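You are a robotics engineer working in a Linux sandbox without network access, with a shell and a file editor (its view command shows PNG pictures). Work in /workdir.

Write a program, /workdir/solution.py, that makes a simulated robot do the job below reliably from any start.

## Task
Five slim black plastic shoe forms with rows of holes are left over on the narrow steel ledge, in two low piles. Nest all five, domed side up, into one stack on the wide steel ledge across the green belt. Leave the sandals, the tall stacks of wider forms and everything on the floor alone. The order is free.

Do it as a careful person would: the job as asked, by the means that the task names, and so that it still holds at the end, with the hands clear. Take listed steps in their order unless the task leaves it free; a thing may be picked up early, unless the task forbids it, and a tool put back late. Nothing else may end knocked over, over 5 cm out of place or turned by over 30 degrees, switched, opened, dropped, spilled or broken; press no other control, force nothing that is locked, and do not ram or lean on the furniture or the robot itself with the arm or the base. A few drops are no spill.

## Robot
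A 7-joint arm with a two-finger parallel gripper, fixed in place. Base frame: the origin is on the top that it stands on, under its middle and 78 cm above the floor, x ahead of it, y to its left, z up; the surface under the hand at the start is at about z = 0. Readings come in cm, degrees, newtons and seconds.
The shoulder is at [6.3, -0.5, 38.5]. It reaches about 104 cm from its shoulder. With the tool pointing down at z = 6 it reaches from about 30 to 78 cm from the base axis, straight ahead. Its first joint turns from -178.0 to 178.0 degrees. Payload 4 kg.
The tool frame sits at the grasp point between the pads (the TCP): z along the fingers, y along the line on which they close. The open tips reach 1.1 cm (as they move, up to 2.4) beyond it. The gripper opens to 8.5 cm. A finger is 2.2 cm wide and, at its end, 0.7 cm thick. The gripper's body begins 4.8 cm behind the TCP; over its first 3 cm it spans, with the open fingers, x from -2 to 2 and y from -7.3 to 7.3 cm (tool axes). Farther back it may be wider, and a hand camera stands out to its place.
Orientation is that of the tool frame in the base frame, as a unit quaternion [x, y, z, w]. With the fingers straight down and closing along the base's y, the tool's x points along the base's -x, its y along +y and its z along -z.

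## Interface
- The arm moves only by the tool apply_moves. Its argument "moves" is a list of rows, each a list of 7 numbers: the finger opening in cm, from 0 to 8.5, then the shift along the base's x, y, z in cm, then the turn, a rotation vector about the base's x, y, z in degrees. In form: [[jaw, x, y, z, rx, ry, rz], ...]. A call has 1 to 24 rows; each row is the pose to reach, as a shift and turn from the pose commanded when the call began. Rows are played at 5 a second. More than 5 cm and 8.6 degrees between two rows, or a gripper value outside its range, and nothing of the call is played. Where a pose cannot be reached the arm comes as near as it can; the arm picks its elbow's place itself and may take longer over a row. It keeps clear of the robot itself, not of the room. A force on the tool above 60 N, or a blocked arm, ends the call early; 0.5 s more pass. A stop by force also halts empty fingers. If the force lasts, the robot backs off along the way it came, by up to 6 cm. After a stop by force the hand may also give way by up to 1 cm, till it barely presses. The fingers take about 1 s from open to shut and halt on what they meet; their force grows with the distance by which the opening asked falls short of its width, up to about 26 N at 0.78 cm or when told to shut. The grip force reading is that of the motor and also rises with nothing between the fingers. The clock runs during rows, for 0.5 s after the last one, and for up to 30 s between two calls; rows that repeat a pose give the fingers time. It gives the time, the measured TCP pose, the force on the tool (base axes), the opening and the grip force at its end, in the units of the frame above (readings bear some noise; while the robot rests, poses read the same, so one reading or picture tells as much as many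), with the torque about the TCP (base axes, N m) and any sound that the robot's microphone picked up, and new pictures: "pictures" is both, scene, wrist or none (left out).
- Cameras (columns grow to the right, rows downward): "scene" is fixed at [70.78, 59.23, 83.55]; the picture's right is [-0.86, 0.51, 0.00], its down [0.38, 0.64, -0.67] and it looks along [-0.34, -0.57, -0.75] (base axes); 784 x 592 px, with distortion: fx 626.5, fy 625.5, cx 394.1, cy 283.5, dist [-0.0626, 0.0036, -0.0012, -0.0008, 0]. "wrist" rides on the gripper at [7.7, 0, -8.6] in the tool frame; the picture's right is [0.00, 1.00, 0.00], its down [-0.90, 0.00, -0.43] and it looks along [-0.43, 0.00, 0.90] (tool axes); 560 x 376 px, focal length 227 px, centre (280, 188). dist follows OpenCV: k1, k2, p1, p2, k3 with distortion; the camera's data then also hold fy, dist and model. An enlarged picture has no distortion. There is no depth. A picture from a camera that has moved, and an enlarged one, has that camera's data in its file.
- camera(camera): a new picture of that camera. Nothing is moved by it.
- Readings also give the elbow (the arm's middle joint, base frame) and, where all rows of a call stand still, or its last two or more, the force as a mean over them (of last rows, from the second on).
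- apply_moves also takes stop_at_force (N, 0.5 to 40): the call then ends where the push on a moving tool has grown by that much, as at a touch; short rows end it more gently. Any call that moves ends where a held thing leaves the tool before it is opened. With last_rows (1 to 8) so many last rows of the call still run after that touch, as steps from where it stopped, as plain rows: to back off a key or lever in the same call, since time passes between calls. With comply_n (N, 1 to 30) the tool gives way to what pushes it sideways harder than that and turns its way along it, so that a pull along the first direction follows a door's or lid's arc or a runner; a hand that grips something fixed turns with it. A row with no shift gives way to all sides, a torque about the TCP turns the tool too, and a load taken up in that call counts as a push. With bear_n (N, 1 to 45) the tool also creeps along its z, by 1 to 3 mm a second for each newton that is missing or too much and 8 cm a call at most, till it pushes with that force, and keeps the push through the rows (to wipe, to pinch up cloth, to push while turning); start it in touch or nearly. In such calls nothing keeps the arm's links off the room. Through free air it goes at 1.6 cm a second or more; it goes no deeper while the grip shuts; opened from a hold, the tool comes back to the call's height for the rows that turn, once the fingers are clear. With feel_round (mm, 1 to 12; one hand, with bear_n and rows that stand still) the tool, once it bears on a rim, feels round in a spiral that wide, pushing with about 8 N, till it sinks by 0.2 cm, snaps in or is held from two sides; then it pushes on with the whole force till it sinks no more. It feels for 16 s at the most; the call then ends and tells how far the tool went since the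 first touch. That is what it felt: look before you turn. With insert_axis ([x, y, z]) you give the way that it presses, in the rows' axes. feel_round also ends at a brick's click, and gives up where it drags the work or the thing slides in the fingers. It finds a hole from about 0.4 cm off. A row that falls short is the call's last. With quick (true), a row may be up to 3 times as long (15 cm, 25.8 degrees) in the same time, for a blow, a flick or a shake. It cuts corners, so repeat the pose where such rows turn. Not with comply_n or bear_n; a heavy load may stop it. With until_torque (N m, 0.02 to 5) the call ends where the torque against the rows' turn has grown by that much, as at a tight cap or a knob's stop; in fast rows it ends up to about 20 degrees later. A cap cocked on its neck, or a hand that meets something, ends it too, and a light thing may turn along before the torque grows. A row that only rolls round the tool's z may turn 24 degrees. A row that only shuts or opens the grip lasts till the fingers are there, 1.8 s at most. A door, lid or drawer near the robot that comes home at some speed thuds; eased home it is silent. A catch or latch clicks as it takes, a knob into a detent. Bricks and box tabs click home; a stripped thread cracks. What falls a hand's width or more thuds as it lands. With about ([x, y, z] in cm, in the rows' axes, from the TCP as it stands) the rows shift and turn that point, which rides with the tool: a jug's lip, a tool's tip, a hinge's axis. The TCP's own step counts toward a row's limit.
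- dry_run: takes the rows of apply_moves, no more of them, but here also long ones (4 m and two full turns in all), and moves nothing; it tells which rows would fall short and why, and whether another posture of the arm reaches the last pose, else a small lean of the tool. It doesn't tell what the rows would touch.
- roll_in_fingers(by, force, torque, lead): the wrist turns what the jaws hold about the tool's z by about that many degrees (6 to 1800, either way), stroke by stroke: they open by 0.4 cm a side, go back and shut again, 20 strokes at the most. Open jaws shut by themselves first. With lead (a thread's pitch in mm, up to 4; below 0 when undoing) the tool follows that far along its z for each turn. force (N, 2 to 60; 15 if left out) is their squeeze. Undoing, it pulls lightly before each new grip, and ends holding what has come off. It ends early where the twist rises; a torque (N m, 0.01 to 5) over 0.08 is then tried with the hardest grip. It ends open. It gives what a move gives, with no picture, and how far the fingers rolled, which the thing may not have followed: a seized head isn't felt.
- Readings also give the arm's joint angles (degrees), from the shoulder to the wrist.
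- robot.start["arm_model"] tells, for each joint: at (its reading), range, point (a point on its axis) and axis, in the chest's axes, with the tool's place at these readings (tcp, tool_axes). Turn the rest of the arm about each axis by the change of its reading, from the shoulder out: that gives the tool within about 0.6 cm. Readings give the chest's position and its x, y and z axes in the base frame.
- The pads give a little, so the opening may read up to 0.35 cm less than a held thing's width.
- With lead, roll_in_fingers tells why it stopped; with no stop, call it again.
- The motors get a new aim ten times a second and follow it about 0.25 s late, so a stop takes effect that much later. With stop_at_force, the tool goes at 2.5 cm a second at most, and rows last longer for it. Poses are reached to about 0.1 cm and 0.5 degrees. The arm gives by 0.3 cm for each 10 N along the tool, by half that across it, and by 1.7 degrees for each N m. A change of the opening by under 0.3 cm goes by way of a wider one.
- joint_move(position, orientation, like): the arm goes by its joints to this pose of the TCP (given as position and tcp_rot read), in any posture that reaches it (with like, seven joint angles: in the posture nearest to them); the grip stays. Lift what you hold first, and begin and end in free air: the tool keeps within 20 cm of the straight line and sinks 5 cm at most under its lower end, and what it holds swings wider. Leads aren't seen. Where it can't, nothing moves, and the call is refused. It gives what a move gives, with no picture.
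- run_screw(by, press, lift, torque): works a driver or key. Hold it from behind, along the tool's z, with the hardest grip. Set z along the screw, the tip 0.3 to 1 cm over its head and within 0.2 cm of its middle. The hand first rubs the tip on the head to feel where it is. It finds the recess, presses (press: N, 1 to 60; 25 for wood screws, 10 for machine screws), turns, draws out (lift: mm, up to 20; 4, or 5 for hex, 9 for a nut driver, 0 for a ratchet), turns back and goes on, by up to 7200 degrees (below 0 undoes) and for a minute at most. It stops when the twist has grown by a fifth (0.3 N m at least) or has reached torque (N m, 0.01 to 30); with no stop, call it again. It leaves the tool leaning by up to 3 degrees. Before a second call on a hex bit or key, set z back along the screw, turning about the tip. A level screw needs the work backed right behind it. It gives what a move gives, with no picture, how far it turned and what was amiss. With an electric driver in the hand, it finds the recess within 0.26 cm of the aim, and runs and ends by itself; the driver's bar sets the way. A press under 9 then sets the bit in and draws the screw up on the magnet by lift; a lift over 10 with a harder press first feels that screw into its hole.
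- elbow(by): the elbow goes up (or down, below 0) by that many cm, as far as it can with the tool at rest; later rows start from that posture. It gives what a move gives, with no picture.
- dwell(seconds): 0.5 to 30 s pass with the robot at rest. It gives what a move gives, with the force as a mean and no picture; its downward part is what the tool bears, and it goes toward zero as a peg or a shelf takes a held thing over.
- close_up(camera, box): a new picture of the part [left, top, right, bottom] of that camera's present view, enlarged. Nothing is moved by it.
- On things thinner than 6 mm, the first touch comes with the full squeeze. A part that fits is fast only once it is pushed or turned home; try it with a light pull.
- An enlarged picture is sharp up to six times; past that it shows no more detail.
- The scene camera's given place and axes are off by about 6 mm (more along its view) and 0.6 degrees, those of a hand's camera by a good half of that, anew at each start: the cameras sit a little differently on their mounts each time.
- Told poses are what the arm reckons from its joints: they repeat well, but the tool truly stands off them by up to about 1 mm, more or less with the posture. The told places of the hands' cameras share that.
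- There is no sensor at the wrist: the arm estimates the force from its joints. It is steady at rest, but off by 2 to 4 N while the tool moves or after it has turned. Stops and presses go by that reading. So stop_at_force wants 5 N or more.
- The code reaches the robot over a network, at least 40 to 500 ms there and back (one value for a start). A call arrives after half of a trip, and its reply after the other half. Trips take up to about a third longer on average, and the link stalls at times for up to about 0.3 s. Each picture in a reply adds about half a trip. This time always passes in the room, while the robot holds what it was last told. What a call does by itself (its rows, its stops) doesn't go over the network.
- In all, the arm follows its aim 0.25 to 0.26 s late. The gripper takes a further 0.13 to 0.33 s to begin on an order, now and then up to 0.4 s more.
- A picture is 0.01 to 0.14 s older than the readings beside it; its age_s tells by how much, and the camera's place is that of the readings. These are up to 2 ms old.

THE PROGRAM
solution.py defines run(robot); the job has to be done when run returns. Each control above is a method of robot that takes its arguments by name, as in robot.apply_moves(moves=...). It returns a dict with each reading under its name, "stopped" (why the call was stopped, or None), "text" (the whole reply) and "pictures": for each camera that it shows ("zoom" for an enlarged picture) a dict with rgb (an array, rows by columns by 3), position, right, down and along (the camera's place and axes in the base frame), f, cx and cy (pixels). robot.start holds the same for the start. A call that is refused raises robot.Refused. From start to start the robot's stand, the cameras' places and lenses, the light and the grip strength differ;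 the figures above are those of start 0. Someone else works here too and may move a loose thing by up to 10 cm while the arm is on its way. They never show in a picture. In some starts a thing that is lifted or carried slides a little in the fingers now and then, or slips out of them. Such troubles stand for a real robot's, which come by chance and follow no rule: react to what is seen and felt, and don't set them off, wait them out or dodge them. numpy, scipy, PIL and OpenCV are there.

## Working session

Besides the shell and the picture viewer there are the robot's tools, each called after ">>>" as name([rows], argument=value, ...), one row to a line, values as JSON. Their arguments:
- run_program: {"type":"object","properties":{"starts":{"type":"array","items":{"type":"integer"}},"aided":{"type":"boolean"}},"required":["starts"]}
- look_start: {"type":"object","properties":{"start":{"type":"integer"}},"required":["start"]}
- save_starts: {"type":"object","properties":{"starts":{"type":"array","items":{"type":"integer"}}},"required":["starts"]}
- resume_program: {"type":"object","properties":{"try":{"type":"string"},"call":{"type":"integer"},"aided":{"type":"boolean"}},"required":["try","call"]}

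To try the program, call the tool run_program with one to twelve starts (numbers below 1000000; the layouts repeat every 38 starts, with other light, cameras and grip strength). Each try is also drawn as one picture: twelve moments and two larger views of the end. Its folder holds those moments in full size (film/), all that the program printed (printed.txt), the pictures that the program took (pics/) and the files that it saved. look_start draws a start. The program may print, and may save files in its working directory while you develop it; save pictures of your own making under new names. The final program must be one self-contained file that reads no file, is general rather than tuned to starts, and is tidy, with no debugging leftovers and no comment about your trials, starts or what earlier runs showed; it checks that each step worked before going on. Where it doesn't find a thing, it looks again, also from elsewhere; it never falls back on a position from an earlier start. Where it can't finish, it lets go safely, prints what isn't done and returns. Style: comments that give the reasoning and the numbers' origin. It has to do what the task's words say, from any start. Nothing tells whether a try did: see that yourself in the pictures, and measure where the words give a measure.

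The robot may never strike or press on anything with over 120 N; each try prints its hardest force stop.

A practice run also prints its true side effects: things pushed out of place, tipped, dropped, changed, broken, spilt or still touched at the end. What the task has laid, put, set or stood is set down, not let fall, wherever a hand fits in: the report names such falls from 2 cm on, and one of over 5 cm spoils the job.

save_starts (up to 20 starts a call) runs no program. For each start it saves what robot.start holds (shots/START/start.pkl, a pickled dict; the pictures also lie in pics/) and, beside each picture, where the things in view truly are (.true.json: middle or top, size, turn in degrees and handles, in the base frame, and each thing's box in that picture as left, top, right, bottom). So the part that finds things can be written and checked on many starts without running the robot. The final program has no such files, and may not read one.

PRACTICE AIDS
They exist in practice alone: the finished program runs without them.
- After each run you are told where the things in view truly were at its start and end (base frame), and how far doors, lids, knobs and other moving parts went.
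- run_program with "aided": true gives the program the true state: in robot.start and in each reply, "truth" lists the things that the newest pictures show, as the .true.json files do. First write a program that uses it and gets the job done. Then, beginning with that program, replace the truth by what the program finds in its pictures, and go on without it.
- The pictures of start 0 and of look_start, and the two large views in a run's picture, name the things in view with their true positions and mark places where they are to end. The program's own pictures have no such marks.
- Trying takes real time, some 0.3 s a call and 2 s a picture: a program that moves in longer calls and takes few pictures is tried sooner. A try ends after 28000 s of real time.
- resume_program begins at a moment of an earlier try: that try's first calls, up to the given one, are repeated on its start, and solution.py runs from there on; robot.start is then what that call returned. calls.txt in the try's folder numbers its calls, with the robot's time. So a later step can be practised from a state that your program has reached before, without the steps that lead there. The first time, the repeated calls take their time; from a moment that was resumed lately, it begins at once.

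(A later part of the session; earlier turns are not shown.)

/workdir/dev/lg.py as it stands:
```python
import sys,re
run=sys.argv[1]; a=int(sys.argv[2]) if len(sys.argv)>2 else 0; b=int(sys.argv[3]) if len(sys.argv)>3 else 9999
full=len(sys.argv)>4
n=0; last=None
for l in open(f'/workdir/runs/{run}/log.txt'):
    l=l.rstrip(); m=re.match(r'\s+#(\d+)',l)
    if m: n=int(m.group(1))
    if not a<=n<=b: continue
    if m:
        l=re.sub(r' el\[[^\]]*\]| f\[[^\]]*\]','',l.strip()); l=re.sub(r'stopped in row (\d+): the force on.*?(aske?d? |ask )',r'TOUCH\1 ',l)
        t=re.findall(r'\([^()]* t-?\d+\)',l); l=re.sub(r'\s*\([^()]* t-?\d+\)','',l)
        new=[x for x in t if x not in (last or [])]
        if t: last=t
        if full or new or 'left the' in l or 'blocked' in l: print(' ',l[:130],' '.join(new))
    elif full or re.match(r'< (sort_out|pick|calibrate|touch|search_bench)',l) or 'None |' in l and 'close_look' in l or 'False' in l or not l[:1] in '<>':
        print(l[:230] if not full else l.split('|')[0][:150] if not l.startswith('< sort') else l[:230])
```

View /workdir/runs/025_start57/film.png

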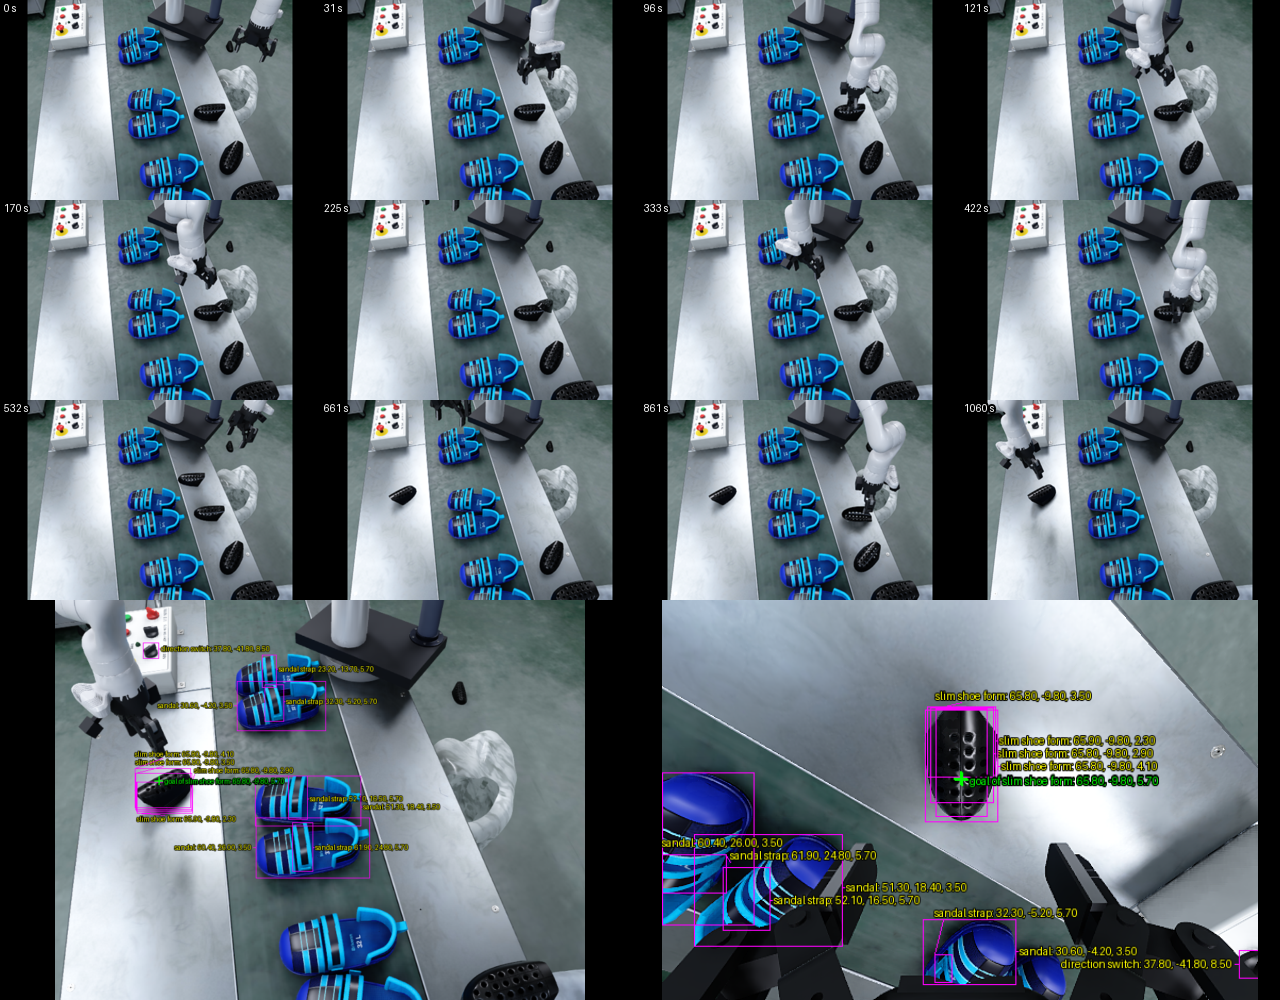

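```bash
cd /workdir; python3 dev/lh.py 025_start57 | cut -c1-240 | head -50; echo; python3 dev/lh.py 025_start58 | cut -c1-260 | head -130
```

```text
9 SO  [(42.6,40.6 h-57 n3)] 
       true (42.6,40.6,3.6 y-147) (42.6,40.6,2.9 y-147) (42.6,40.5,2.3 y-147) (56.6,57.4,3.0 y-88) (56.6,57.4,2.3 y-88)
13 SO  [(42.6,40.6 h-57 n3) (56.7,57.4 h2 n2)] 
23 pick [(42.6,40.6 h-57 n3)]
30 DROPPED
37 SO  [(56.7,57.4 h2 n2) (42.7,40.6 h-57 n2)] 
       true (36.9,45.1,4.3 y-96 t49) (42.6,40.5,3.0 y-147 t1) (42.7,40.6,2.3 y-147) (56.6,57.4,3.0 y-88) (56.6,57.4,2.3 y-88)
37 account_for_all []
49 SO  [(56.6,57.5 h2 n2) (42.7,40.6 h-57 n2)] 
       true (36.9,45.1,4.3 y-96 t49) (42.6,40.5,3.0 y-147 t1) (42.7,40.6,2.3 y-147) (56.5,57.4,2.9 y-88) (56.6,57.4,2.3 y-88)
61 SO  [(56.6,57.5 h2 n2) (42.8,40.5 h-56 n2)] 
69 SO  [(56.6,57.5 h2 n2) (42.7,40.6 h-57 n2)] 
73 SO  [(42.7,40.6 h-57 n2) (56.6,57.5 h2 n2)] 
84 SO  [(56.6,57.5 h2 n2) (42.7,40.6 h-57 n2)] 
93 pick [(42.7,40.6 h-57 n2)]
100 DROPPED
107 SO  [(56.6,57.5 h2 n2) (34.6,35.6,3.4 h-70 t167 n1) (42.7,40.7 h-57 n1)] 
       true (32.7,45.3,4.3 y-138 t63) (34.4,36.0,1.3 y20 t167) (42.7,40.6,2.3 y-147) (56.5,57.4,2.9 y-88) (56.6,57.4,2.3 y-88)
109 pinch [(34.6,35.6,3.4 h-70 t167 n1)]
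116 turn_over [(31.0,24.0 h120 n1)]
130 SO  [(56.6,57.5 h2 n2) (42.7,40.7 h-57 n1) (30.5,25.0 h-61 n1)] 
       true (24.0,51.6,-76.7 y-164 t167) (30.5,25.0,2.3 y-151) (42.7,40.6,2.3 y-147) (56.5,57.4,2.9 y-88) (56.6,57.4,2.3 y-88)
140 pick [(30.5,25.0 h-61 n1)]
167 pick [(42.7,40.6 h-57 n1)]
197 pick [(56.6,57.6 h2 n2)]
204 DROPPED
211 SO  [(65.4,-9.8 h171 n2) (56.1,57.5 h2 n1) (53.6,56.9,1.9 h-12 t25 n1)] 
       true (24.0,51.6,-76.7 y-164 t167) (65.4,-9.9,2.3 y80) (65.4,-9.9,2.9 y80) (53.1,56.0,4.0 y-99 t24) (56.1,57.5,2.3 y-88)
214 pinch [(53.6,56.9,1.9 h-12 t25 n1)]
  ! #219 apply22 t755.4 p[51.64, 57.28, 7.66] w4.03 J7 113 stopped in row 3: the held thing left the tool; the com
226 SO  [(65.4,-9.8 h171 n2) (57.1,55.8 h-9 n1) (55.1,56.1,1.8 h-12 t12 n1)] 
       true (24.0,51.6,-76.7 y-164 t167) (65.4,-9.9,2.3 y80) (65.4,-9.9,2.9 y80) (54.6,56.0,4.0 y-101 t11) (57.0,55.7,2.3 y-100)
229 pick [(55.1,56.1,1.8 h-12 t12 n1)]
  ! #233 apply22 t815.7 p[48.32, 50.41, 6.91] w5.04 J7 68 stopped in row 13: the held thing left the tool; the com
240 SO  [(65.4,-9.8 h171 n2) (57.1,55.9 h-10 n1) (43.0,44.2,3.4 h-61 t167 n1)] 
       true (24.0,51.6,-76.7 y-164 t167) (65.4,-9.9,2.3 y80) (65.4,-9.9,2.9 y80) (42.8,44.5,1.3 y29 t167) (57.0,55.8,2.3 y-100)
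242 pinch [(43.0,44.2,3.4 h-61 t167 n1)]
248 turn_over [(41.0,43.0 h165 n1)]
262 SO  [(65.4,-9.8 h171 n2) (57.1,55.9 h-10 n1) (40.1,43.7 h-17 n1)] 
       true (24.0,51.6,-76.7 y-164 t167) (65.4,-9.9,2.3 y80) (65.4,-9.9,2.9 y80) (40.1,43.6,2.3 y-107) (57.0,55.8,2.3 y-100)
274 pick [(38.7,35.6 h-9 n1)]
304 pick [(57.1,55.9 h-10 n1)]

8 SO  [(63.5,-14.8 h-178 n2)] 
       true (77.6,1.8,3.6 y33) (77.6,1.9,2.9 y33) (77.6,1.9,2.3 y33) (63.6,-14.9,3.0 y92) (63.6,-14.9,2.3 y92)
12 SO  [(63.5,-14.8 h-178 n2) (77.5,2.0 h122 n3)] 
21 pick [(77.4,1.9 h122 n3)]
28 DROPPED
34 SO  [(63.5,-14.8 h-178 n2) (77.4,1.8 h121 n2) (77.0,3.7,1.4 h118 t20 n1)] 
       true (77.6,4.1,3.7 y25 t21) (77.4,1.7,2.9 y31 t1) (77.4,1.7,2.3 y32) (63.6,-14.9,3.0 y92) (63.6,-14.9,2.3 y92)
36 pinch [(77.0,3.7,1.4 h118 t20 n1)]
44 DROPPED
50 SO  [(63.5,-14.8 h-178 n2) (77.5,1.9 h121 n2) (90.7,6.9,3.4 h143 t168 n1)] 
       true (91.0,6.5,1.3 y-127 t167) (77.5,1.8,2.9 y32) (77.5,1.8,2.3 y32) (63.6,-14.9,3.0 y92) (63.6,-14.9,2.3 y92)
52 push [(90.7,6.9,3.4 h143 t168 n1)]
62 SO  [(63.5,-14.8 h-178 n2) (77.4,1.9 h121 n2) (88.0,10.8,3.4 h131 t167 n1)] 
       true (88.4,10.4,1.3 y-139 t167) (77.5,1.8,2.9 y32) (77.5,1.8,2.3 y32) (63.6,-14.9,3.0 y92) (63.6,-14.9,2.3 y92)
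64 push [(88.0,10.8,3.4 h131 t167 n1)]
74 SO  [(63.5,-14.8 h-178 n2) (77.3,1.9 h121 n2) (85.1,13.8,3.4 h129 t167 n1)] 
       true (85.6,13.3,1.3 y-141 t167) (77.5,1.8,2.9 y32) (77.5,1.8,2.3 y32) (63.6,-14.9,3.0 y92) (63.6,-14.9,2.3 y92)
76 push [(85.1,13.8,3.4 h129 t167 n1)]
86 SO  [(63.5,-14.8 h-178 n2) (77.4,1.9 h121 n2) (78.1,14.9,3.5 h92 t169 n1)] 
       true (78.3,14.4,1.3 y-178 t169) (77.5,1.8,2.9 y32) (77.5,1.8,2.3 y32) (63.6,-14.9,3.0 y92) (63.6,-14.9,2.3 y92)
88 pinch [(78.1,14.9,3.5 h92 t169 n1)]
91 < pinch None 
97 SO  [(63.5,-14.8 h-178 n2) (77.4,1.8 h121 n2) (78.2,15.0,3.4 h92 t168 n1)] 
       true (78.3,14.4,1.3 y-178 t168) (77.5,1.8,2.9 y32) (77.5,1.8,2.3 y32) (63.6,-14.9,3.0 y92) (63.6,-14.9,2.3 y92)
99 push [(78.2,15.0,3.4 h92 t168 n1)]
109 SO  [(63.5,-14.8 h-178 n2) (77.3,0.9 h131 n2)] 
       true (71.9,11.7,1.0 y160 t167) (77.4,0.8,2.9 y41) (77.3,0.8,2.3 y41) (63.6,-14.9,3.0 y92) (63.6,-14.9,2.3 y92)
109 account_for_all []
132 SO  [(63.5,-14.9 h-179 n2) (77.2,0.8 h131 n2) (71.8,12.3,3.2 h69 t167 n1)] 
       true (71.9,11.7,1.0 y160 t167) (77.3,0.8,2.9 y41) (77.3,0.8,2.3 y41) (63.6,-14.9,2.9 y92) (63.6,-14.9,2.3 y92)
134 pinch [(71.8,12.3,3.2 h69 t167 n1)]
137 < pinch None 
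143 SO  [(63.5,-14.9 h-179 n2) (77.3,0.8 h131 n2) (71.8,12.3,3.2 h69 t167 n1)] 
145 push [(71.8,12.3,3.2 h69 t167 n1)]
155 SO  [(63.5,-14.9 h-179 n2) (77.2,0.8 h131 n2) (72.3,11.9,3.2 h58 t167 n1)] 
       true (72.2,11.4,1.0 y149 t167) (77.3,0.8,2.9 y41) (77.3,0.8,2.3 y41) (63.6,-14.9,2.9 y92) (63.6,-14.9,2.3 y92)
157 pinch [(72.3,11.9,3.2 h58 t167 n1)]
161 < pinch None 
167 SO  [(63.5,-14.9 h-179 n2) (77.3,0.8 h131 n2) (72.3,11.9,3.2 h58 t168 n1)] 
169 push [(72.3,11.9,3.2 h58 t168 n1)]
179 SO  [(63.5,-14.9 h-179 n2) (77.2,0.8 h131 n2) (72.4,11.7,3.1 h53 t168 n1)] 
       true (72.3,11.3,1.0 y144 t167) (77.3,0.8,2.9 y41) (77.3,0.8,2.3 y41) (63.6,-14.9,2.9 y92) (63.6,-14.9,2.3 y92)
188 pick [(77.2,0.8 h131 n2)]
  ! #193 apply1 t670.8 p[78.55, -0.49, 7.04] w5.04 J7 -42 stopped in row 1: the held thing left the tool; the comm
195 DROPPED
201 SO  [(63.5,-14.9 h-179 n2) (77.1,0.6 h133 n1) (76.5,1.3,0.5 h133 t3 n1) (72.4,11.9,3.1 h54 t167 n1)] 
       true (72.3,11.3,1.0 y144 t167) (76.5,1.3,2.9 y44 t2) (77.2,0.6,2.3 y44) (63.6,-14.9,2.9 y92) (63.6,-14.9,2.3 y92)
203 pick [(76.5,1.3,0.5 h133 t3 n1)]
221 pinch [(72.4,11.9,3.1 h54 t167 n1)]
225 < pinch None 
231 SO  [(63.5,-14.9 h-179 n2) (43.1,46.0 h-129 n1) (77.0,0.5 h133 n1) (72.4,11.6,3.1 h53 t169 n1)] 
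       true (72.3,11.3,1.0 y144 t167) (43.2,46.0,2.3 y142) (77.1,0.5,2.3 y43) (63.6,-14.9,2.9 y92) (63.6,-14.9,2.3 y92)
233 push [(72.4,11.6,3.1 h53 t169 n1)]
243 SO  [(63.5,-14.9 h-179 n2) (43.1,46.0 h-129 n1) (77.0,0.5 h133 n1) (72.4,11.6,3.1 h49 t168 n1)] 
       true (72.3,11.2,1.0 y140 t167) (43.2,46.0,2.3 y142) (77.1,0.5,2.3 y43) (63.6,-14.9,2.9 y92) (63.6,-14.9,2.3 y92)
245 pinch [(72.4,11.6,3.1 h49 t168 n1)]
249 < pinch None 
255 SO  [(63.5,-14.9 h-179 n2) (43.1,46.0 h-129 n1) (77.0,0.5 h133 n1) (72.4,11.6,3.1 h49 t169 n1)] 
257 push [(72.4,11.6,3.1 h49 t169 n1)]
267 SO  [(63.5,-14.9 h-179 n2) (43.1,46.0 h-129 n1) (77.0,0.5 h133 n1) (72.8,12.2,3.1 h49 t168 n1)] 
       true (72.6,11.9,1.0 y139 t167) (43.2,46.0,2.3 y142) (77.1,0.5,2.3 y43) (63.6,-14.9,2.9 y92) (63.6,-14.9,2.3 y92)
276 pick [(77.0,0.5 h133 n1)]
284 < nest False 
291 SO  [(63.5,-14.9 h-179 n2) (72.8,12.2,3.1 h49 t168 n1) (33.0,34.3 h-123 n1) (43.2,46.1 h-129 n1)] 
       true (72.6,11.9,1.0 y139 t167) (43.2,46.0,2.3 y142) (33.1,34.3,2.3 y148) (63.6,-14.9,2.9 y92) (63.6,-14.9,2.3 y92)
300 pick [(33.0,34.3 h-123 n1)]
321 pinch [(72.8,12.2,3.1 h49 t168 n1)]
325 < pinch None 
331 SO  [(63.5,-14.9 h-179 n2) (43.4,46.4 h-128 n2) (72.8,12.1,3.1 h49 t169 n1)] 
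       true (72.6,11.9,1.0 y139 t167) (43.5,46.4,2.3 y143) (43.5,46.4,2.9 y143) (63.6,-14.9,2.9 y92) (63.6,-14.9,2.3 y92)
333 push [(72.8,12.1,3.1 h49 t169 n1)]
344 SO  [(63.5,-14.9 h-179 n2) (43.4,46.4 h-128 n2) (72.8,12.2,3.1 h49 t169 n1)] 
346 pinch [(72.8,12.2,3.1 h49 t169 n1)]
350 < pinch None 
356 SO  [(63.5,-14.9 h-179 n2) (43.4,46.4 h-128 n2) (72.8,12.1,3.1 h48 t169 n1)] 
358 push [(72.8,12.1,3.1 h48 t169 n1)]
369 SO  [(63.5,-14.9 h-179 n2) (43.4,46.4 h-128 n2) (72.8,12.2,3.2 h49 t169 n1)] 
378 pick [(63.6,-14.9 h-179 n2)]
389 DROPPED
389 < lined_up False 
390 < nest False 
396 SO  [(72.8,12.2,3.2 h49 t169 n1) (63.6,-14.9 h-179 n1) (41.9,44.5,1.0 h-127 t9 n1) (43.3,46.4 h-128 n2)] 
       true (72.6,11.9,1.0 y139 t167) (43.4,46.5,2.3 y143) (43.2,46.1,2.9 y143) (41.7,44.2,3.3 y143 t9) (63.7,-14.9,2.3 y92)
398 pick [(41.9,44.5,1.0 h-127 t9 n1)]
418 SO  [(72.8,12.2,3.2 h49 t169 n1) (63.6,-14.9 h-179 n1) (43.7,46.9 h-128 n3)] 
       true (72.6,11.9,1.0 y139 t167) (43.8,46.9,2.3 y142) (43.5,46.5,2.9 y142) (43.5,46.5,3.5 y142) (63.7,-14.9,2.3 y92)
427 pick [(63.7,-14.9 h-179 n1)]
  ! #434 apply22 t1417.6 p[82.91, 30.12, 6.88] w5.04 J7 4 stopped in row 10: the held thing left the tool; the com
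440 SO  [(72.8,12.2,3.2 h49 t169 n1) (43.7,46.9 h-128 n3) (85.7,29.8 h-148 n1)] 
       true (72.6,11.9,1.0 y139 t167) (43.8,46.9,2.3 y142) (43.5,46.5,2.9 y142) (43.5,46.5,3.5 y142) (85.8,29.7,2.0 y122)
449 pick [(85.7,29.7 h-148 n1)]
466 SO  [(72.8,12.2,3.2 h49 t169 n1) (43.7,47.0 h-128 n3) (43.8,47.2,2.7 h-128 t8 n1)] 
       true (72.6,11.9,1.0 y139 t167) (43.8,47.0,2.3 y143) (43.6,46.6,2.9 y143) (43.5,46.6,3.5 y143) (44.1,47.4,5.0 y142 t8)
468 pick [(43.8,47.2,2.7 h-128 t8 n1)]
488 SO  [(72.8,12.2,3.2 h49 t169 n1) (44.0,47.4 h-128 n4)] 
       true (72.6,11.9,1.0 y139 t167) (44.1,47.4,2.3 y143) (43.9,47.1,2.9 y143) (43.8,47.1,3.5 y143) (43.8,47.0,4.0 y143)
490 pinch [(72.8,12.2,3.2 h49 t169 n1)]
494 < pinch None 
500 SO  [(44.0,47.4 h-128 n4) (72.9,12.1,3.1 h49 t169 n1)] 
502 push [(72.9,12.1,3.1 h49 t169 n1)]
513 SO  [(44.0,47.4 h-128 n4) (72.8,12.2,3.1 h49 t169 n1)] 
```

```bash
cd /workdir; python3 dev/lh.py 025_start61 | cut -c1-260 | head -130
```

```text
9 SO  [(63.6,-15.1 h-179 n1) (63.8,-14.9 h179 n1)] 
       true (77.6,1.8,3.6 y33) (77.6,1.9,2.9 y33) (77.6,1.9,2.3 y33) (63.6,-14.9,3.0 y92) (63.6,-14.9,2.3 y92)
13 SO  [(63.6,-15.1 h-179 n1) (63.8,-14.9 h179 n1) (77.7,1.9 h123 n3)] 
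22 pick [(77.8,1.8 h123 n3)]
29 DROPPED
35 SO  [(63.6,-15.1 h-179 n1) (63.8,-14.9 h179 n1) (77.7,1.8 h123 n2) (76.6,3.6,1.1 h123 t8 n1)] 
       true (76.3,3.8,3.4 y33 t8) (77.6,1.9,2.9 y33) (77.6,1.9,2.3 y33) (63.6,-14.9,3.0 y92) (63.6,-14.9,2.3 y92)
37 pick [(76.6,3.6,1.1 h123 t8 n1)]
44 DROPPED
50 SO  [(63.6,-15.1 h-179 n1) (63.8,-14.9 h179 n1) (77.7,1.9 h123 n2) (78.0,3.2,1.8 h118 t34 n1)] 
       true (78.9,3.9,3.9 y27 t32) (77.6,1.9,2.9 y33) (77.6,1.9,2.3 y33) (63.6,-14.9,3.0 y92) (63.6,-14.9,2.3 y92)
52 pinch [(78.0,3.2,1.8 h118 t34 n1)]
60 DROPPED
66 SO  [(63.6,-15.1 h-179 n1) (63.8,-14.9 h179 n1) (77.7,1.9 h119 n2)] 
       true (61.6,-7.7,-75.7 y-93) (77.5,2.1,2.9 y29) (77.7,1.7,2.3 y29) (63.6,-14.9,3.0 y92) (63.6,-14.9,2.3 y92)
66 account_for_all []
96 pick [(77.9,1.8 h119 n2)]
122 pick [(78.1,1.8 h119 n1)]
130 < nest False 
137 SO  [(63.7,-15.1 h-178 n2) (63.7,-15.1 h-178 n2) (43.4,45.4 h-129 n1) (33.7,33.5 h-129 n1)] 
       true (61.6,-7.7,-75.7 y-93) (43.3,45.5,2.3 y141) (33.6,33.5,2.3 y141) (63.6,-15.0,2.9 y92) (63.6,-15.0,2.3 y92)
146 pick [(33.7,33.6 h-129 n1)]
174 pick [(63.7,-15.1 h-178 n2)]
196 SO  [(63.7,-15.1 h-178 n2) (63.7,-15.1 h-178 n1) (43.9,45.8 h-130 n3)] 
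       true (61.6,-7.7,-75.7 y-93) (43.8,45.9,2.3 y140) (43.7,45.7,2.9 y140) (43.4,45.4,3.4 y140) (63.7,-15.1,2.3 y92)
202 SO  [(43.9,45.8 h-130 n3) (63.8,-15.1 h-178 n1)] 
202 account_for_all []
230 SO  [(43.9,45.8 h-130 n3) (63.8,-15.1 h-179 n1)] 
       true (61.6,-7.7,-75.7 y-93) (43.9,45.9,2.3 y140) (43.7,45.7,2.9 y140) (43.4,45.4,3.4 y140) (63.7,-15.1,2.3 y92)
234 SO  [(43.9,45.8 h-130 n3) (63.8,-15.1 h-178 n1)] 
238 SO  [(43.9,45.8 h-130 n3) (63.9,-15.1 h-178 n1)] 
267 pick [(63.9,-15.1 h-179 n1)]
  ! #274 apply22 t904.2 p[74.06, 42.85, 6.22] w5.00 J7 7 stopped in row 16: the held thing left the tool; the comm
280 SO  [(43.9,45.8 h-130 n3) (76.2,41.6 h-160 n1)] 
       true (61.6,-7.7,-75.7 y-93) (43.9,45.9,2.3 y140) (43.7,45.7,2.9 y140) (43.4,45.4,3.4 y140) (76.1,41.7,2.0 y110)
289 pick [(76.2,41.7 h-160 n1)]
  ! #295 apply22 t978.0 p[62.43, 45.92, 4.37] w5.04 J7 16 stopped in row 11: the held thing left the tool; the com
301 SO  [(43.9,45.8 h-130 n3) (63.5,46.6 h-140 n1)] 
       true (61.6,-7.7,-75.7 y-93) (43.9,45.9,2.3 y140) (43.7,45.7,2.9 y140) (43.4,45.4,3.4 y140) (63.5,46.6,2.3 y131 t3)
310 pick [(63.5,46.6 h-141 n1)]
  ! #316 apply21 t1039.7 p[58.22, 41.8, 3.97] w5.00 J7 13 stopped in row 7: the held thing left the tool; the comm
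322 SO  [(43.9,45.8 h-130 n3) (63.5,46.2 h-147 n1)] 
       true (61.6,-7.7,-75.7 y-93) (43.9,45.9,2.3 y140) (43.7,45.7,2.9 y140) (43.4,45.4,3.4 y140) (63.5,46.2,2.3 y124 t3)
331 pick [(63.6,46.4 h-148 n1)]
  ! #337 apply21 t1103.5 p[56.89, 40.2, 3.92] w5.04 J7 8 stopped in row 8: the held thing left the tool; the comma
343 SO  [(61.6,44.0 h-148 n1) (44.0,45.9 h-130 n3)] 
       true (61.6,-7.7,-75.7 y-93) (43.9,45.9,2.3 y140) (43.7,45.7,2.9 y140) (43.4,45.4,3.4 y140) (61.6,44.0,2.3 y123 t3)
352 pick [(61.6,44.0 h-149 n1)]
363 DROPPED
363 < lined_up False 
364 < nest False 
370 SO  [(43.9,45.8 h-130 n1) (41.8,43.3,1.4 h-130 t12 n1)] 
       true (61.6,-7.7,-75.7 y-93) (43.9,45.9,2.3 y140) (43.5,45.5,2.9 y140) (43.2,45.1,3.4 y140 t1) (41.4,43.0,3.6 y140 t11)
372 pick [(41.8,43.3,1.4 h-130 t12 n1)]
377 < lined_up False 
378 < nest False 
385 SO  [(34.0,33.8 h-131 n1) (43.9,45.8 h-131 n1) (43.4,45.1,1.0 h-130 t2 n1)] 
       true (61.6,-7.7,-75.7 y-93) (43.9,45.9,2.3 y140) (43.6,45.5,2.9 y140) (43.3,45.1,3.4 y140 t1) (33.9,33.8,2.3 y139)
387 pick [(43.4,45.1,1.0 h-130 t2 n1)]
403 account_for_all []
436 SO  [(34.1,33.8 h-131 n1) (44.1,45.6 h-131 n2) (59.6,46.6 h-144 n1)] 
       true (61.6,-7.7,-75.7 y-93) (44.0,45.7,2.3 y139) (43.7,45.4,2.9 y139) (59.5,46.6,2.3 y126) (34.0,33.8,2.3 y139)
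440 SO  [(34.1,33.8 h-131 n1) (59.6,46.6 h-144 n1) (44.1,45.7 h-131 n2)] 
472 SO  [(59.6,46.6 h-144 n1) (44.1,45.7 h-131 n2) (34.1,33.8 h-131 n1)] 
481 pick [(34.1,33.7 h-131 n1)]
503 SO  [(59.6,46.6 h-144 n1) (46.4,48.3 h-133 n2) (44.1,45.8,0.9 h-133 t9 n1)] 
       true (61.6,-7.7,-75.7 y-93) (46.4,48.4,2.3 y137) (46.1,48.1,2.9 y137) (59.5,46.6,2.3 y126) (43.8,45.5,3.2 y138 t9)
505 pick [(44.1,45.8,0.9 h-133 t9 n1)]
531 pick [(59.7,46.6 h-144 n1)]
```

```bash
cd /workdir; python3 dev/lg.py 025_start58 86 160 f | cut -c1-210 | grep -v "^> \|^< " | head -90; ls runs/025_start58/pics | head -100 | tr '\n' ' '
```

```text
  #86 apply16 t316.3 p[77.06, 23.6, 21.92] w8.52 J7 80 PIC (78.3,14.4,1.3 y-178 t169) (77.5,1.8,2.9 y32 t0) (77.5,1.8,2.3 y32 t0) (63.6,-14.9,3.0 y92 t0) (63.6,-14.9,2.3 y92 t0)
  #87 apply14 t322.8 p[75.39, 35.24, 35.92] w8.52 J7 13 PIC 
  #88 apply9 t325.6 p[75.03, 14.24, 35.98] w8.52 J7 22 PIC 
  #89 apply19 t330.7 p[77.64, 12.96, 12.59] w8.52 J7 -84 
  #90 apply3 t332.1 p[77.65, 12.99, 12.61] w8.52 J7 -84 
  #91 apply20 t335.7 p[77.96, 13.09, 7.22] w8.52 J7 -85 stopped in row 13: the force on the tool changed by as much as was ask 
  #92 apply3 t337.1 p[78.0, 13.11, 7.23] w8.52 J7 -85 
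  #93 apply2 t338.4 p[77.57, 13.1, 12.15] w8.52 J7 -84 
  #94 apply3 t339.8 p[77.68, 13.06, 12.21] w8.52 J7 -84 
  #95 apply9 t342.5 p[77.89, 2.0, 22.0] w8.52 J7 -64 PIC (78.3,14.4,1.3 y-178 t168)
  #96 apply16 t346.8 p[78.15, 13.13, 23.16] w8.52 J7 18 PIC 
  #97 apply16 t351.0 p[73.97, 23.51, 22.03] w8.52 J7 81 PIC 
  #98 apply15 t357.4 p[75.32, 35.28, 35.95] w8.52 J7 13 PIC 
  #99 apply9 t360.2 p[75.04, 14.27, 35.93] w8.52 J7 22 PIC 
  #100 apply8 t363.1 p[82.58, 17.25, 12.44] w8.52 J7 8 
  #101 apply3 t365.8 p[82.56, 17.27, 12.46] w0.00 J7 8 
  #102 apply19 t370.5 p[82.57, 17.16, 3.06] w0.00 J7 8 
  #103 apply10 t374.1 p[76.77, 13.58, 3.08] w0.00 J7 9 
  #104 apply1 t375.1 p[76.65, 13.69, 6.95] w0.00 J7 9 
  #105 apply2 t376.4 p[76.75, 13.63, 12.2] w0.00 J7 9 
  #106 apply3 t379.0 p[76.71, 13.6, 12.09] w8.52 J7 9 
  #107 apply19 t383.8 p[76.73, 2.1, 22.04] w8.52 J7 -66 PIC (71.9,11.7,1.0 y160 t167) (77.4,0.8,2.9 y41 t0) (77.3,0.8,2.3 y41 t0)
  #108 apply17 t388.2 p[76.04, 13.11, 23.13] w8.52 J7 19 PIC 
  #109 apply17 t392.6 p[72.65, 23.61, 22.0] w8.52 J7 80 PIC 
  #110 apply21 t406.4 p[63.5, -14.85, 11.4] w8.52 J7 41 PIC 
  #111 apply3 t409.0 p[63.51, -14.84, 11.43] w2.49 J7 41 
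  #112 apply1 t410.1 p[63.57, -14.94, 8.97] w2.52 J7 41 
  #113 apply21 t413.0 p[63.57, -14.9, 6.5] w2.52 J7 42 stopped in row 10: the force on the tool changed by as much as was ask 
  #114 apply2 t414.4 p[63.55, -14.9, 11.5] w2.49 J7 40 
  #115 apply3 t416.9 p[63.53, -14.89, 11.47] w8.52 J7 40 
  #116 apply2 t418.1 p[63.53, -14.89, 11.48] w8.52 J7 40 PIC (63.6,-14.9,2.9 y92 t0)
  #117 apply17 t422.8 p[77.26, 0.91, 11.38] w8.52 J7 -38 PIC 
  #118 apply3 t425.2 p[77.29, 0.89, 11.44] w2.52 J7 -38 
  #119 apply1 t426.4 p[77.21, 0.85, 8.84] w2.55 J7 -38 
  #120 apply21 t429.5 p[77.36, 0.97, 6.5] w2.55 J7 -38 stopped in row 11: the force on the tool changed by as much as was ask 
  #121 apply2 t430.7 p[77.31, 0.94, 11.49] w2.52 J7 -39 
  #122 apply3 t433.0 p[77.32, 0.92, 11.47] w8.52 J7 -39 
  #123 apply2 t434.3 p[77.28, 0.89, 11.44] w8.52 J7 -38 PIC (77.3,0.8,2.9 y41 t0)
  #124 apply22 t440.0 p[40.51, 37.68, 46.77] w8.52 J7 10 
  #125 apply3 t441.4 p[38.15, 38.28, 47.95] w8.52 J7 9 PIC 
  #126 apply12 t444.9 p[65.88, 27.81, 48.01] w8.52 J7 14 PIC 
  #127 apply12 t448.3 p[55.96, 0.08, 47.99] w8.52 J7 14 PIC 
  #128 apply12 t451.8 p[65.82, -27.93, 47.95] w8.52 J7 19 PIC 
  #129 apply12 t455.2 p[38.15, -38.24, 48.07] w8.52 J7 20 PIC 
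  #130 apply22 t462.8 p[73.82, 1.0, 21.94] w8.52 J7 -62 PIC 
  #131 apply17 t467.2 p[72.4, 11.78, 23.18] w8.52 J7 26 PIC 
  #132 apply17 t471.6 p[69.99, 22.61, 22.01] w8.52 J7 83 PIC 
  #133 apply15 t478.3 p[75.56, 35.07, 35.91] w8.52 J7 13 PIC 
  #134 apply11 t481.6 p[68.59, 11.75, 35.94] w8.52 J7 24 PIC 
  #135 apply22 t487.1 p[71.24, 10.62, 12.48] w8.52 J7 -96 
  #136 apply3 t488.6 p[71.22, 10.64, 12.47] w8.52 J7 -96 
  #137 apply20 t492.3 p[71.21, 10.57, 6.81] w8.52 J7 -95 stopped in row 14: the force on the tool changed by as much as was ask 
  #138 apply3 t493.7 p[71.22, 10.59, 6.84] w8.52 J7 -95 
  #139 apply2 t495.0 p[71.18, 10.63, 11.86] w8.52 J7 -96 
  #140 apply3 t496.5 p[71.2, 10.63, 11.82] w8.52 J7 -96 
  #141 apply11 t499.5 p[72.93, -0.16, 22.01] w8.52 J7 -59 PIC 
  #142 apply17 t504.0 p[71.62, 10.69, 23.14] w8.52 J7 26 PIC 
  #143 apply17 t508.4 p[69.46, 21.5, 22.07] w8.52 J7 83 PIC 
  #144 apply15 t515.4 p[75.47, 34.6, 35.91] w8.52 J7 13 PIC 
  #145 apply10 t518.5 p[68.65, 11.71, 35.84] w8.52 J7 24 PIC 
  #146 apply6 t520.9 p[67.29, 7.24, 12.68] w8.52 J7 24 
  #147 apply3 t523.5 p[67.21, 7.2, 12.61] w0.00 J7 24 
  #148 apply20 t528.4 p[67.36, 7.12, 3.22] w0.00 J7 26 
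  #149 apply11 t532.2 p[72.46, 12.3, 3.15] w0.00 J7 15 
  #150 apply1 t533.4 p[72.43, 12.35, 7.18] w0.00 J7 15 
  #151 apply2 t534.8 p[72.45, 12.31, 12.16] w0.00 J7 15 
  #152 apply3 t537.7 p[72.45, 12.3, 12.14] w8.52 J7 15 
  #153 apply18 t542.1 p[75.81, 3.13, 21.97] w8.52 J7 -66 PIC (72.2,11.4,1.0 y149 t167)
  #154 apply17 t546.6 p[74.37, 14.03, 23.24] w8.52 J7 20 PIC 
  #155 apply17 t551.1 p[71.44, 24.55, 21.97] w8.52 J7 80 PIC 
  #156 apply15 t558.3 p[75.42, 34.67, 35.94] w8.52 J7 11 PIC 
  #157 apply10 t561.3 p[69.07, 11.38, 35.89] w8.52 J7 20 PIC 
  #158 apply22 t567.0 p[71.4, 10.43, 20.08] w8.52 J7 -110 
  #159 apply2 t568.5 p[71.39, 10.45, 12.43] w8.52 J7 -108 
  #160 apply3 t569.9 p[71.39, 10.45, 12.44] w8.52 J7 -108 
000_scene.json 000_scene.png 000_wrist.json 000_wrist.png 001_wrist.json 001_wrist.png 003_wrist.json 003_wrist.png 004_wrist.json 004_wrist.png 006_wrist.json 006_wrist.png 007_wrist.json 007_wrist.png 009_wrist.json 009_wrist.png 011_wrist.json 011_wrist.png 012_wrist.json 012_wrist.png 016_wrist.json 016_wrist.png 017_wrist.json 017_wrist.png 019_wrist.json 019_wrist.png 020_wrist.json 020_wrist.png 022_wrist.json 022_wrist.png 023_wrist.json 023_wrist.png 031_wrist.json 031_wrist.png 045_wrist.json 045_wrist.png 047_wrist.json 047_wrist.png 048_wrist.json 048_wrist.png 050_wrist.json 050_wrist.png 052_wrist.json 052_wrist.png 067_wrist.json 067_wrist.png 068_wrist.json 068_wrist.png 070_wrist.json 070_wrist.png 071_wrist.json 071_wrist.png 073_wrist.json 073_wrist.png 083_wrist.json 083_wrist.png 084_wrist.json 084_wrist.png 085_wrist.json 085_wrist.png 087_wrist.json 087_wrist.png 088_wrist.json 088_wrist.png 098_wrist.json 098_wrist.png 099_wrist.json 099_wrist.png 100_wrist.json 100_wrist.png 102_wrist.json 102_wrist.png 103_wrist.json 103_wrist.png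 112_wrist.json 112_wrist.png 114_wrist.json 114_wrist.png 115_wrist.json 115_wrist.png 116_wrist.json 116_wrist.png 117_wrist.json 117_wrist.png 125_wrist.json 125_wrist.png 126_wrist.json 126_wrist.png 128_wrist.json 128_wrist.png 129_wrist.json 129_wrist.png 130_wrist.json 130_wrist.png 139_wrist.json 139_wrist.png 140_wrist.json 140_wrist.png 142_wrist.json 142_wrist.png 
```

View /workdir/runs/025_start58/film.png

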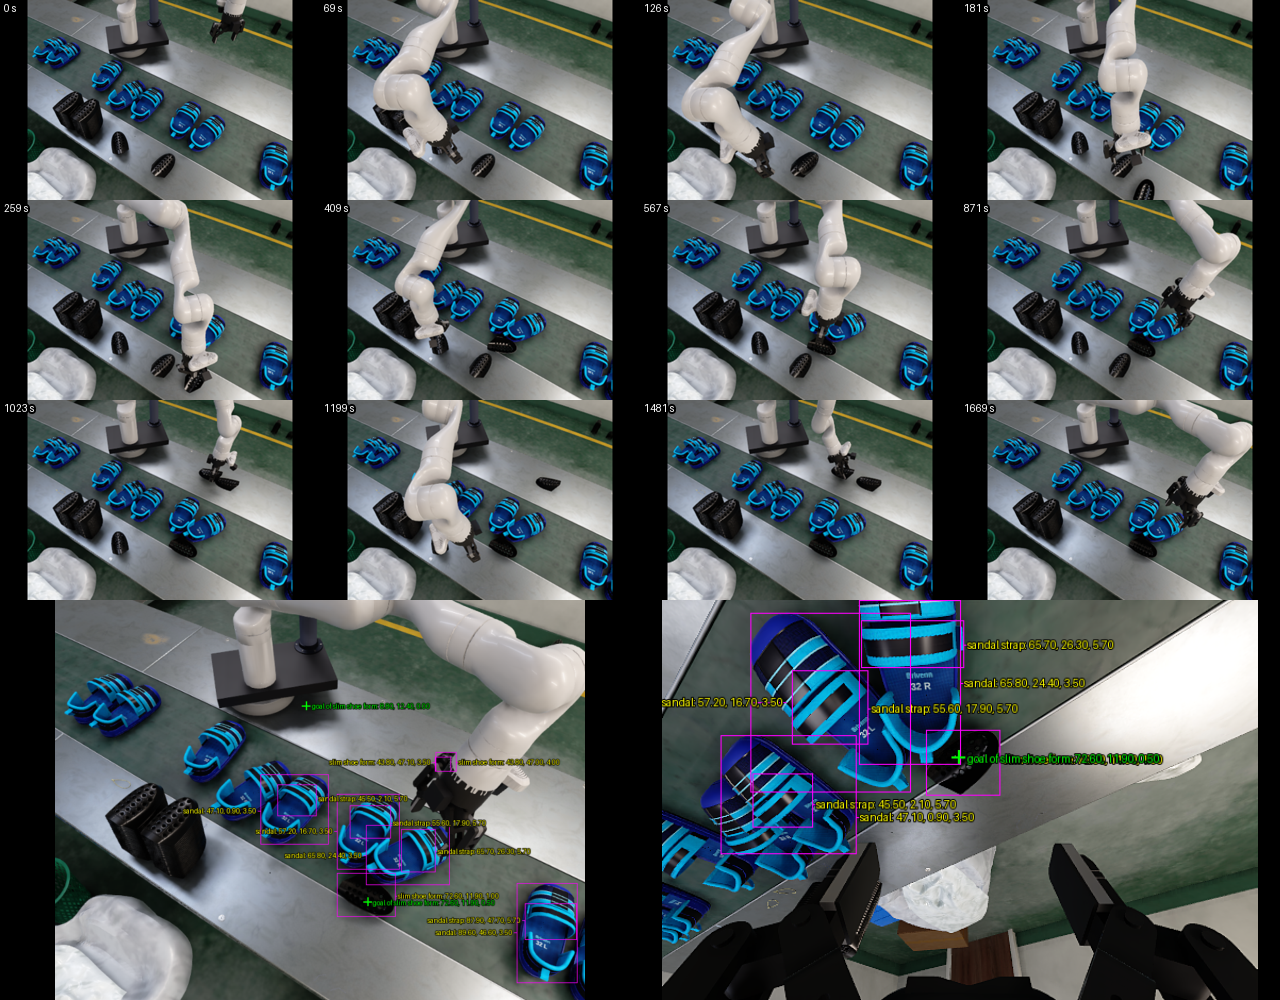

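```bash
cd /workdir; cat /tmp/ed.py; cat dev/replay.py | head -60; grep -n "below and level" -r dev/parts_v*/p2.py | head; grep -n "way_out" dev/parts/*.py
```

```text
import re
def sub(path, old, new):
    s = open(path).read(); assert s.count(old) == 1, (path, s.count(old), old[:60]); open(path, 'w').write(s.replace(old, new))
def between(path, a, b, new):
    s = open(path).read(); i = s.index(a); j = s.index(b, i); open(path, 'w').write(s[:i] + new + s[j:])
"""replay.py RUN CALL [parts_dir]: rebuild the Job's state from recorded replies, up to a call."""
import sys,pickle,glob,re
import numpy as np, cv2
def replay(run,upto,parts='parts',hook=None):
    ns={}
    for n in ('p1','p2','p3','p4','p5'): exec(open(f'/workdir/dev/{parts}/{n}.py').read(),ns)
    rec=pickle.load(open(f'/workdir/runs/{run}/rec.pkl','rb'))
    class Stop(BaseException): pass
    class R:
        Refused=type('Refused',(Exception,),{})
        n=0
        def __getattr__(s,name):
            def call(**k):
                if s.n>=min(upto,len(rec)): raise Stop
                nm,kk,r=rec[s.n]; s.n+=1
                if nm!=name or ('moves' in k and (len(k['moves'])!=len(kk['moves']) or abs(np.subtract(k['moves'],kk['moves'])).max()>0.3)): print('DIVERGED at',s.n); raise Stop
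                r=dict(r); r['pictures']={c:dict(p,rgb=cv2.imdecode(p['rgb'],1)) for c,p in r['pictures'].items()}
                return r
            return call
    R.start=pickle.load(open(f'/workdir/runs/{run}/start.pkl','rb')) if glob.glob(f'/workdir/runs/{run}/start.pkl') else pickle.load(open('/workdir/shots/%s/start.pkl'%run.split('start')[1],'rb'))
    rb=R(); job=ns['Job'](rb)
    if hook: hook(ns,job,rb)
    try: job.work()
    except Stop: pass
    return ns,job
dev/parts_v3/p2.py:238:    if below and level and form.offset_from(below[0].shifted(level * PITCH * UP)) < 0.8:
dev/parts_v4/p2.py:238:    if below and level and form.offset_from(below[0].shifted(level * PITCH * UP)) < 0.8:
dev/parts_v5/p2.py:243:    if below and level and form.offset_from(below[0].shifted(level * PITCH * UP)) < 0.8:
dev/parts_v6/p2.py:243:    if below and level and form.offset_from(below[0].shifted(level * PITCH * UP)) < 0.8:
dev/parts_v7/p2.py:243:    if below and level and form.offset_from(below[0].shifted(level * PITCH * UP)) < 0.8:
dev/parts_v8/p2.py:254:    if below and level and form.offset_from(below[0].shifted(level * PITCH * UP)) < 0.8:
dev/parts/p3.py:193:    def way_out(self, start, others):
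dev/parts/p5.py:292:        way = self.bench.way_out(pile.middle, self.besides(pile))
```

```bash
cd /workdir; ls -lt dev/*.py | head -8; ls dev/odd | wc -l; grep -l explain dev/*.py; cat dev/t12.py | head -40; cat dev/t11.py | head -40
```

```text
-rw-r--r-- 1 agent agent 74051 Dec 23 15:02 dev/final_v8.py
-rw-r--r-- 1 agent agent  1251 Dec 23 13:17 dev/lh.py
-rw-r--r-- 1 agent agent   747 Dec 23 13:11 dev/jl.py
-rw-r--r-- 1 agent agent  2118 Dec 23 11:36 dev/t12.py
-rw-r--r-- 1 agent agent  1935 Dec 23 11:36 dev/mkodd.py
-rw-r--r-- 1 agent agent   671 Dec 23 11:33 dev/pv.py
-rw-r--r-- 1 agent agent   651 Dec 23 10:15 dev/t11.py
-rw-r--r-- 1 agent agent   326 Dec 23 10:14 dev/mkstate.py
28
dev/final_v8.py
dev/t6.py
"""Offline sort_out on the collected untidy scenes."""
import sys,re,glob,os; sys.path.insert(0,'dev')
from devlib import *
from multiprocessing import Pool
for n in ('p4','p5'): exec(open(f'/workdir/dev/parts/{n}.py').read())
cv2.setNumThreads(1)
def P(s):
    x,y,z,h,t,n=map(float,re.match(r'([-\d.]+),([-\d.]+),([-\d.]+) h([-\d]+) t([-\d]+) n([-\d.]+)',s).groups()); return Pile.standing((x,y),h,n)
def tilt(p): return np.degrees(np.arccos(np.clip(p.axes[2,2],-1,1)))
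def d(p): return 'P(%.1f,%.1f,%.1f h%.0f t%.0f n%d s%.2f)'%(*p.middle,p.heading,tilt(p),p.count,support(p) if p.tally is not None else 0)
def dec(r): return dict(r,pictures={k:dict(p,rgb=cv2.imdecode(p['rgb'],1)) for k,p in r['pictures'].items()})
class B: ground=FRONT&(RADIUS>25)&(RADIUS<98)
def one(f):
    c=pickle.load(open(f,'rb')); mount,place,T=c['mount'],c['place'],c['T']
    job=Job.__new__(Job); job.mount=mount; job.calibrated=True; job.bench=B
    views=[View(dec(r),mount) for r in c['replies']]
    job.piles=[P(s) for s in c['prev'].split('|')[-1].split('P(')[1:]]
    job.piles=[p for p in job.piles if apart(p.place,place)<14]
    near=lambda p:min(apart(p.middle,t['centre']) for t in T)<4 or apart(p.place,place)<15
    far=FORMS-len(T); Job.missing=property(lambda s:FORMS-far-sum(p.count for p in s.piles if near(p)))
    job.look_round=lambda place:views
    t0=time.time(); job.sort_out(place); got=[p for p in job.piles if near(p)]
    ok=sum(p.count for p in got)==len(T) and all(any(apart(p.middle,t['centre'])<1.0 and abs(tilt(p)-t['tilt'])<10 for p in got) for t in T)
    return ok,'%s %s %.0fs %s | %s'%(os.path.basename(f)[:-4],'OK ' if ok else 'BAD',time.time()-t0,' '.join(map(d,got)),' '.join('(%.1f,%.1f,%.1f h%.0f t%.0f)'%(*t['centre'],wrap(t['yaw']+90),t['tilt']) for t in T))
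if __name__=='__main__':
    F=sorted(f for f in glob.glob('dev/odd/*.pkl') if len(sys.argv)<2 or any(a in f for a in sys.argv[1:]))
    R=Pool(2).map(one,F,1)
    for ok,s in R:
        if not ok or len(sys.argv)>1: print(s[:260])
    print(sum(ok for ok,_ in R),'of',len(R), 'max time',max(int(s.split()[2][:-1]) for _,s in R))
import sys,pickle; sys.path.insert(0,'dev')
from devlib import *
ims=[]
for run in ('019_start30','019_start31','019_start32'):
    d,m,P=pickle.load(open(f'/tmp/state_{run}.pkl','rb'))
    b=Bench.__new__(Bench); b.__dict__=d; P=[Pile(*p) for p in P if p[1][2,2]>0]
    ways=[];pts=[]
    for s in ([60,-9,0],[80,25,0],[40,10,0],[45,45,0]):
        try:
            g=b.turning_place(np.array(s,float),P); print(run,s,g.place,g.heading,wrap(g.heading-azimuth(g.place)))
            ways.append([g.place+a*g.axes[:,1] for a in range(-16,28)]); pts+=[g.place]
        except Unfinished as e: print(e)
    ims.append(drawmap(b,P,ways,pts))
sheet(ims,2)
```

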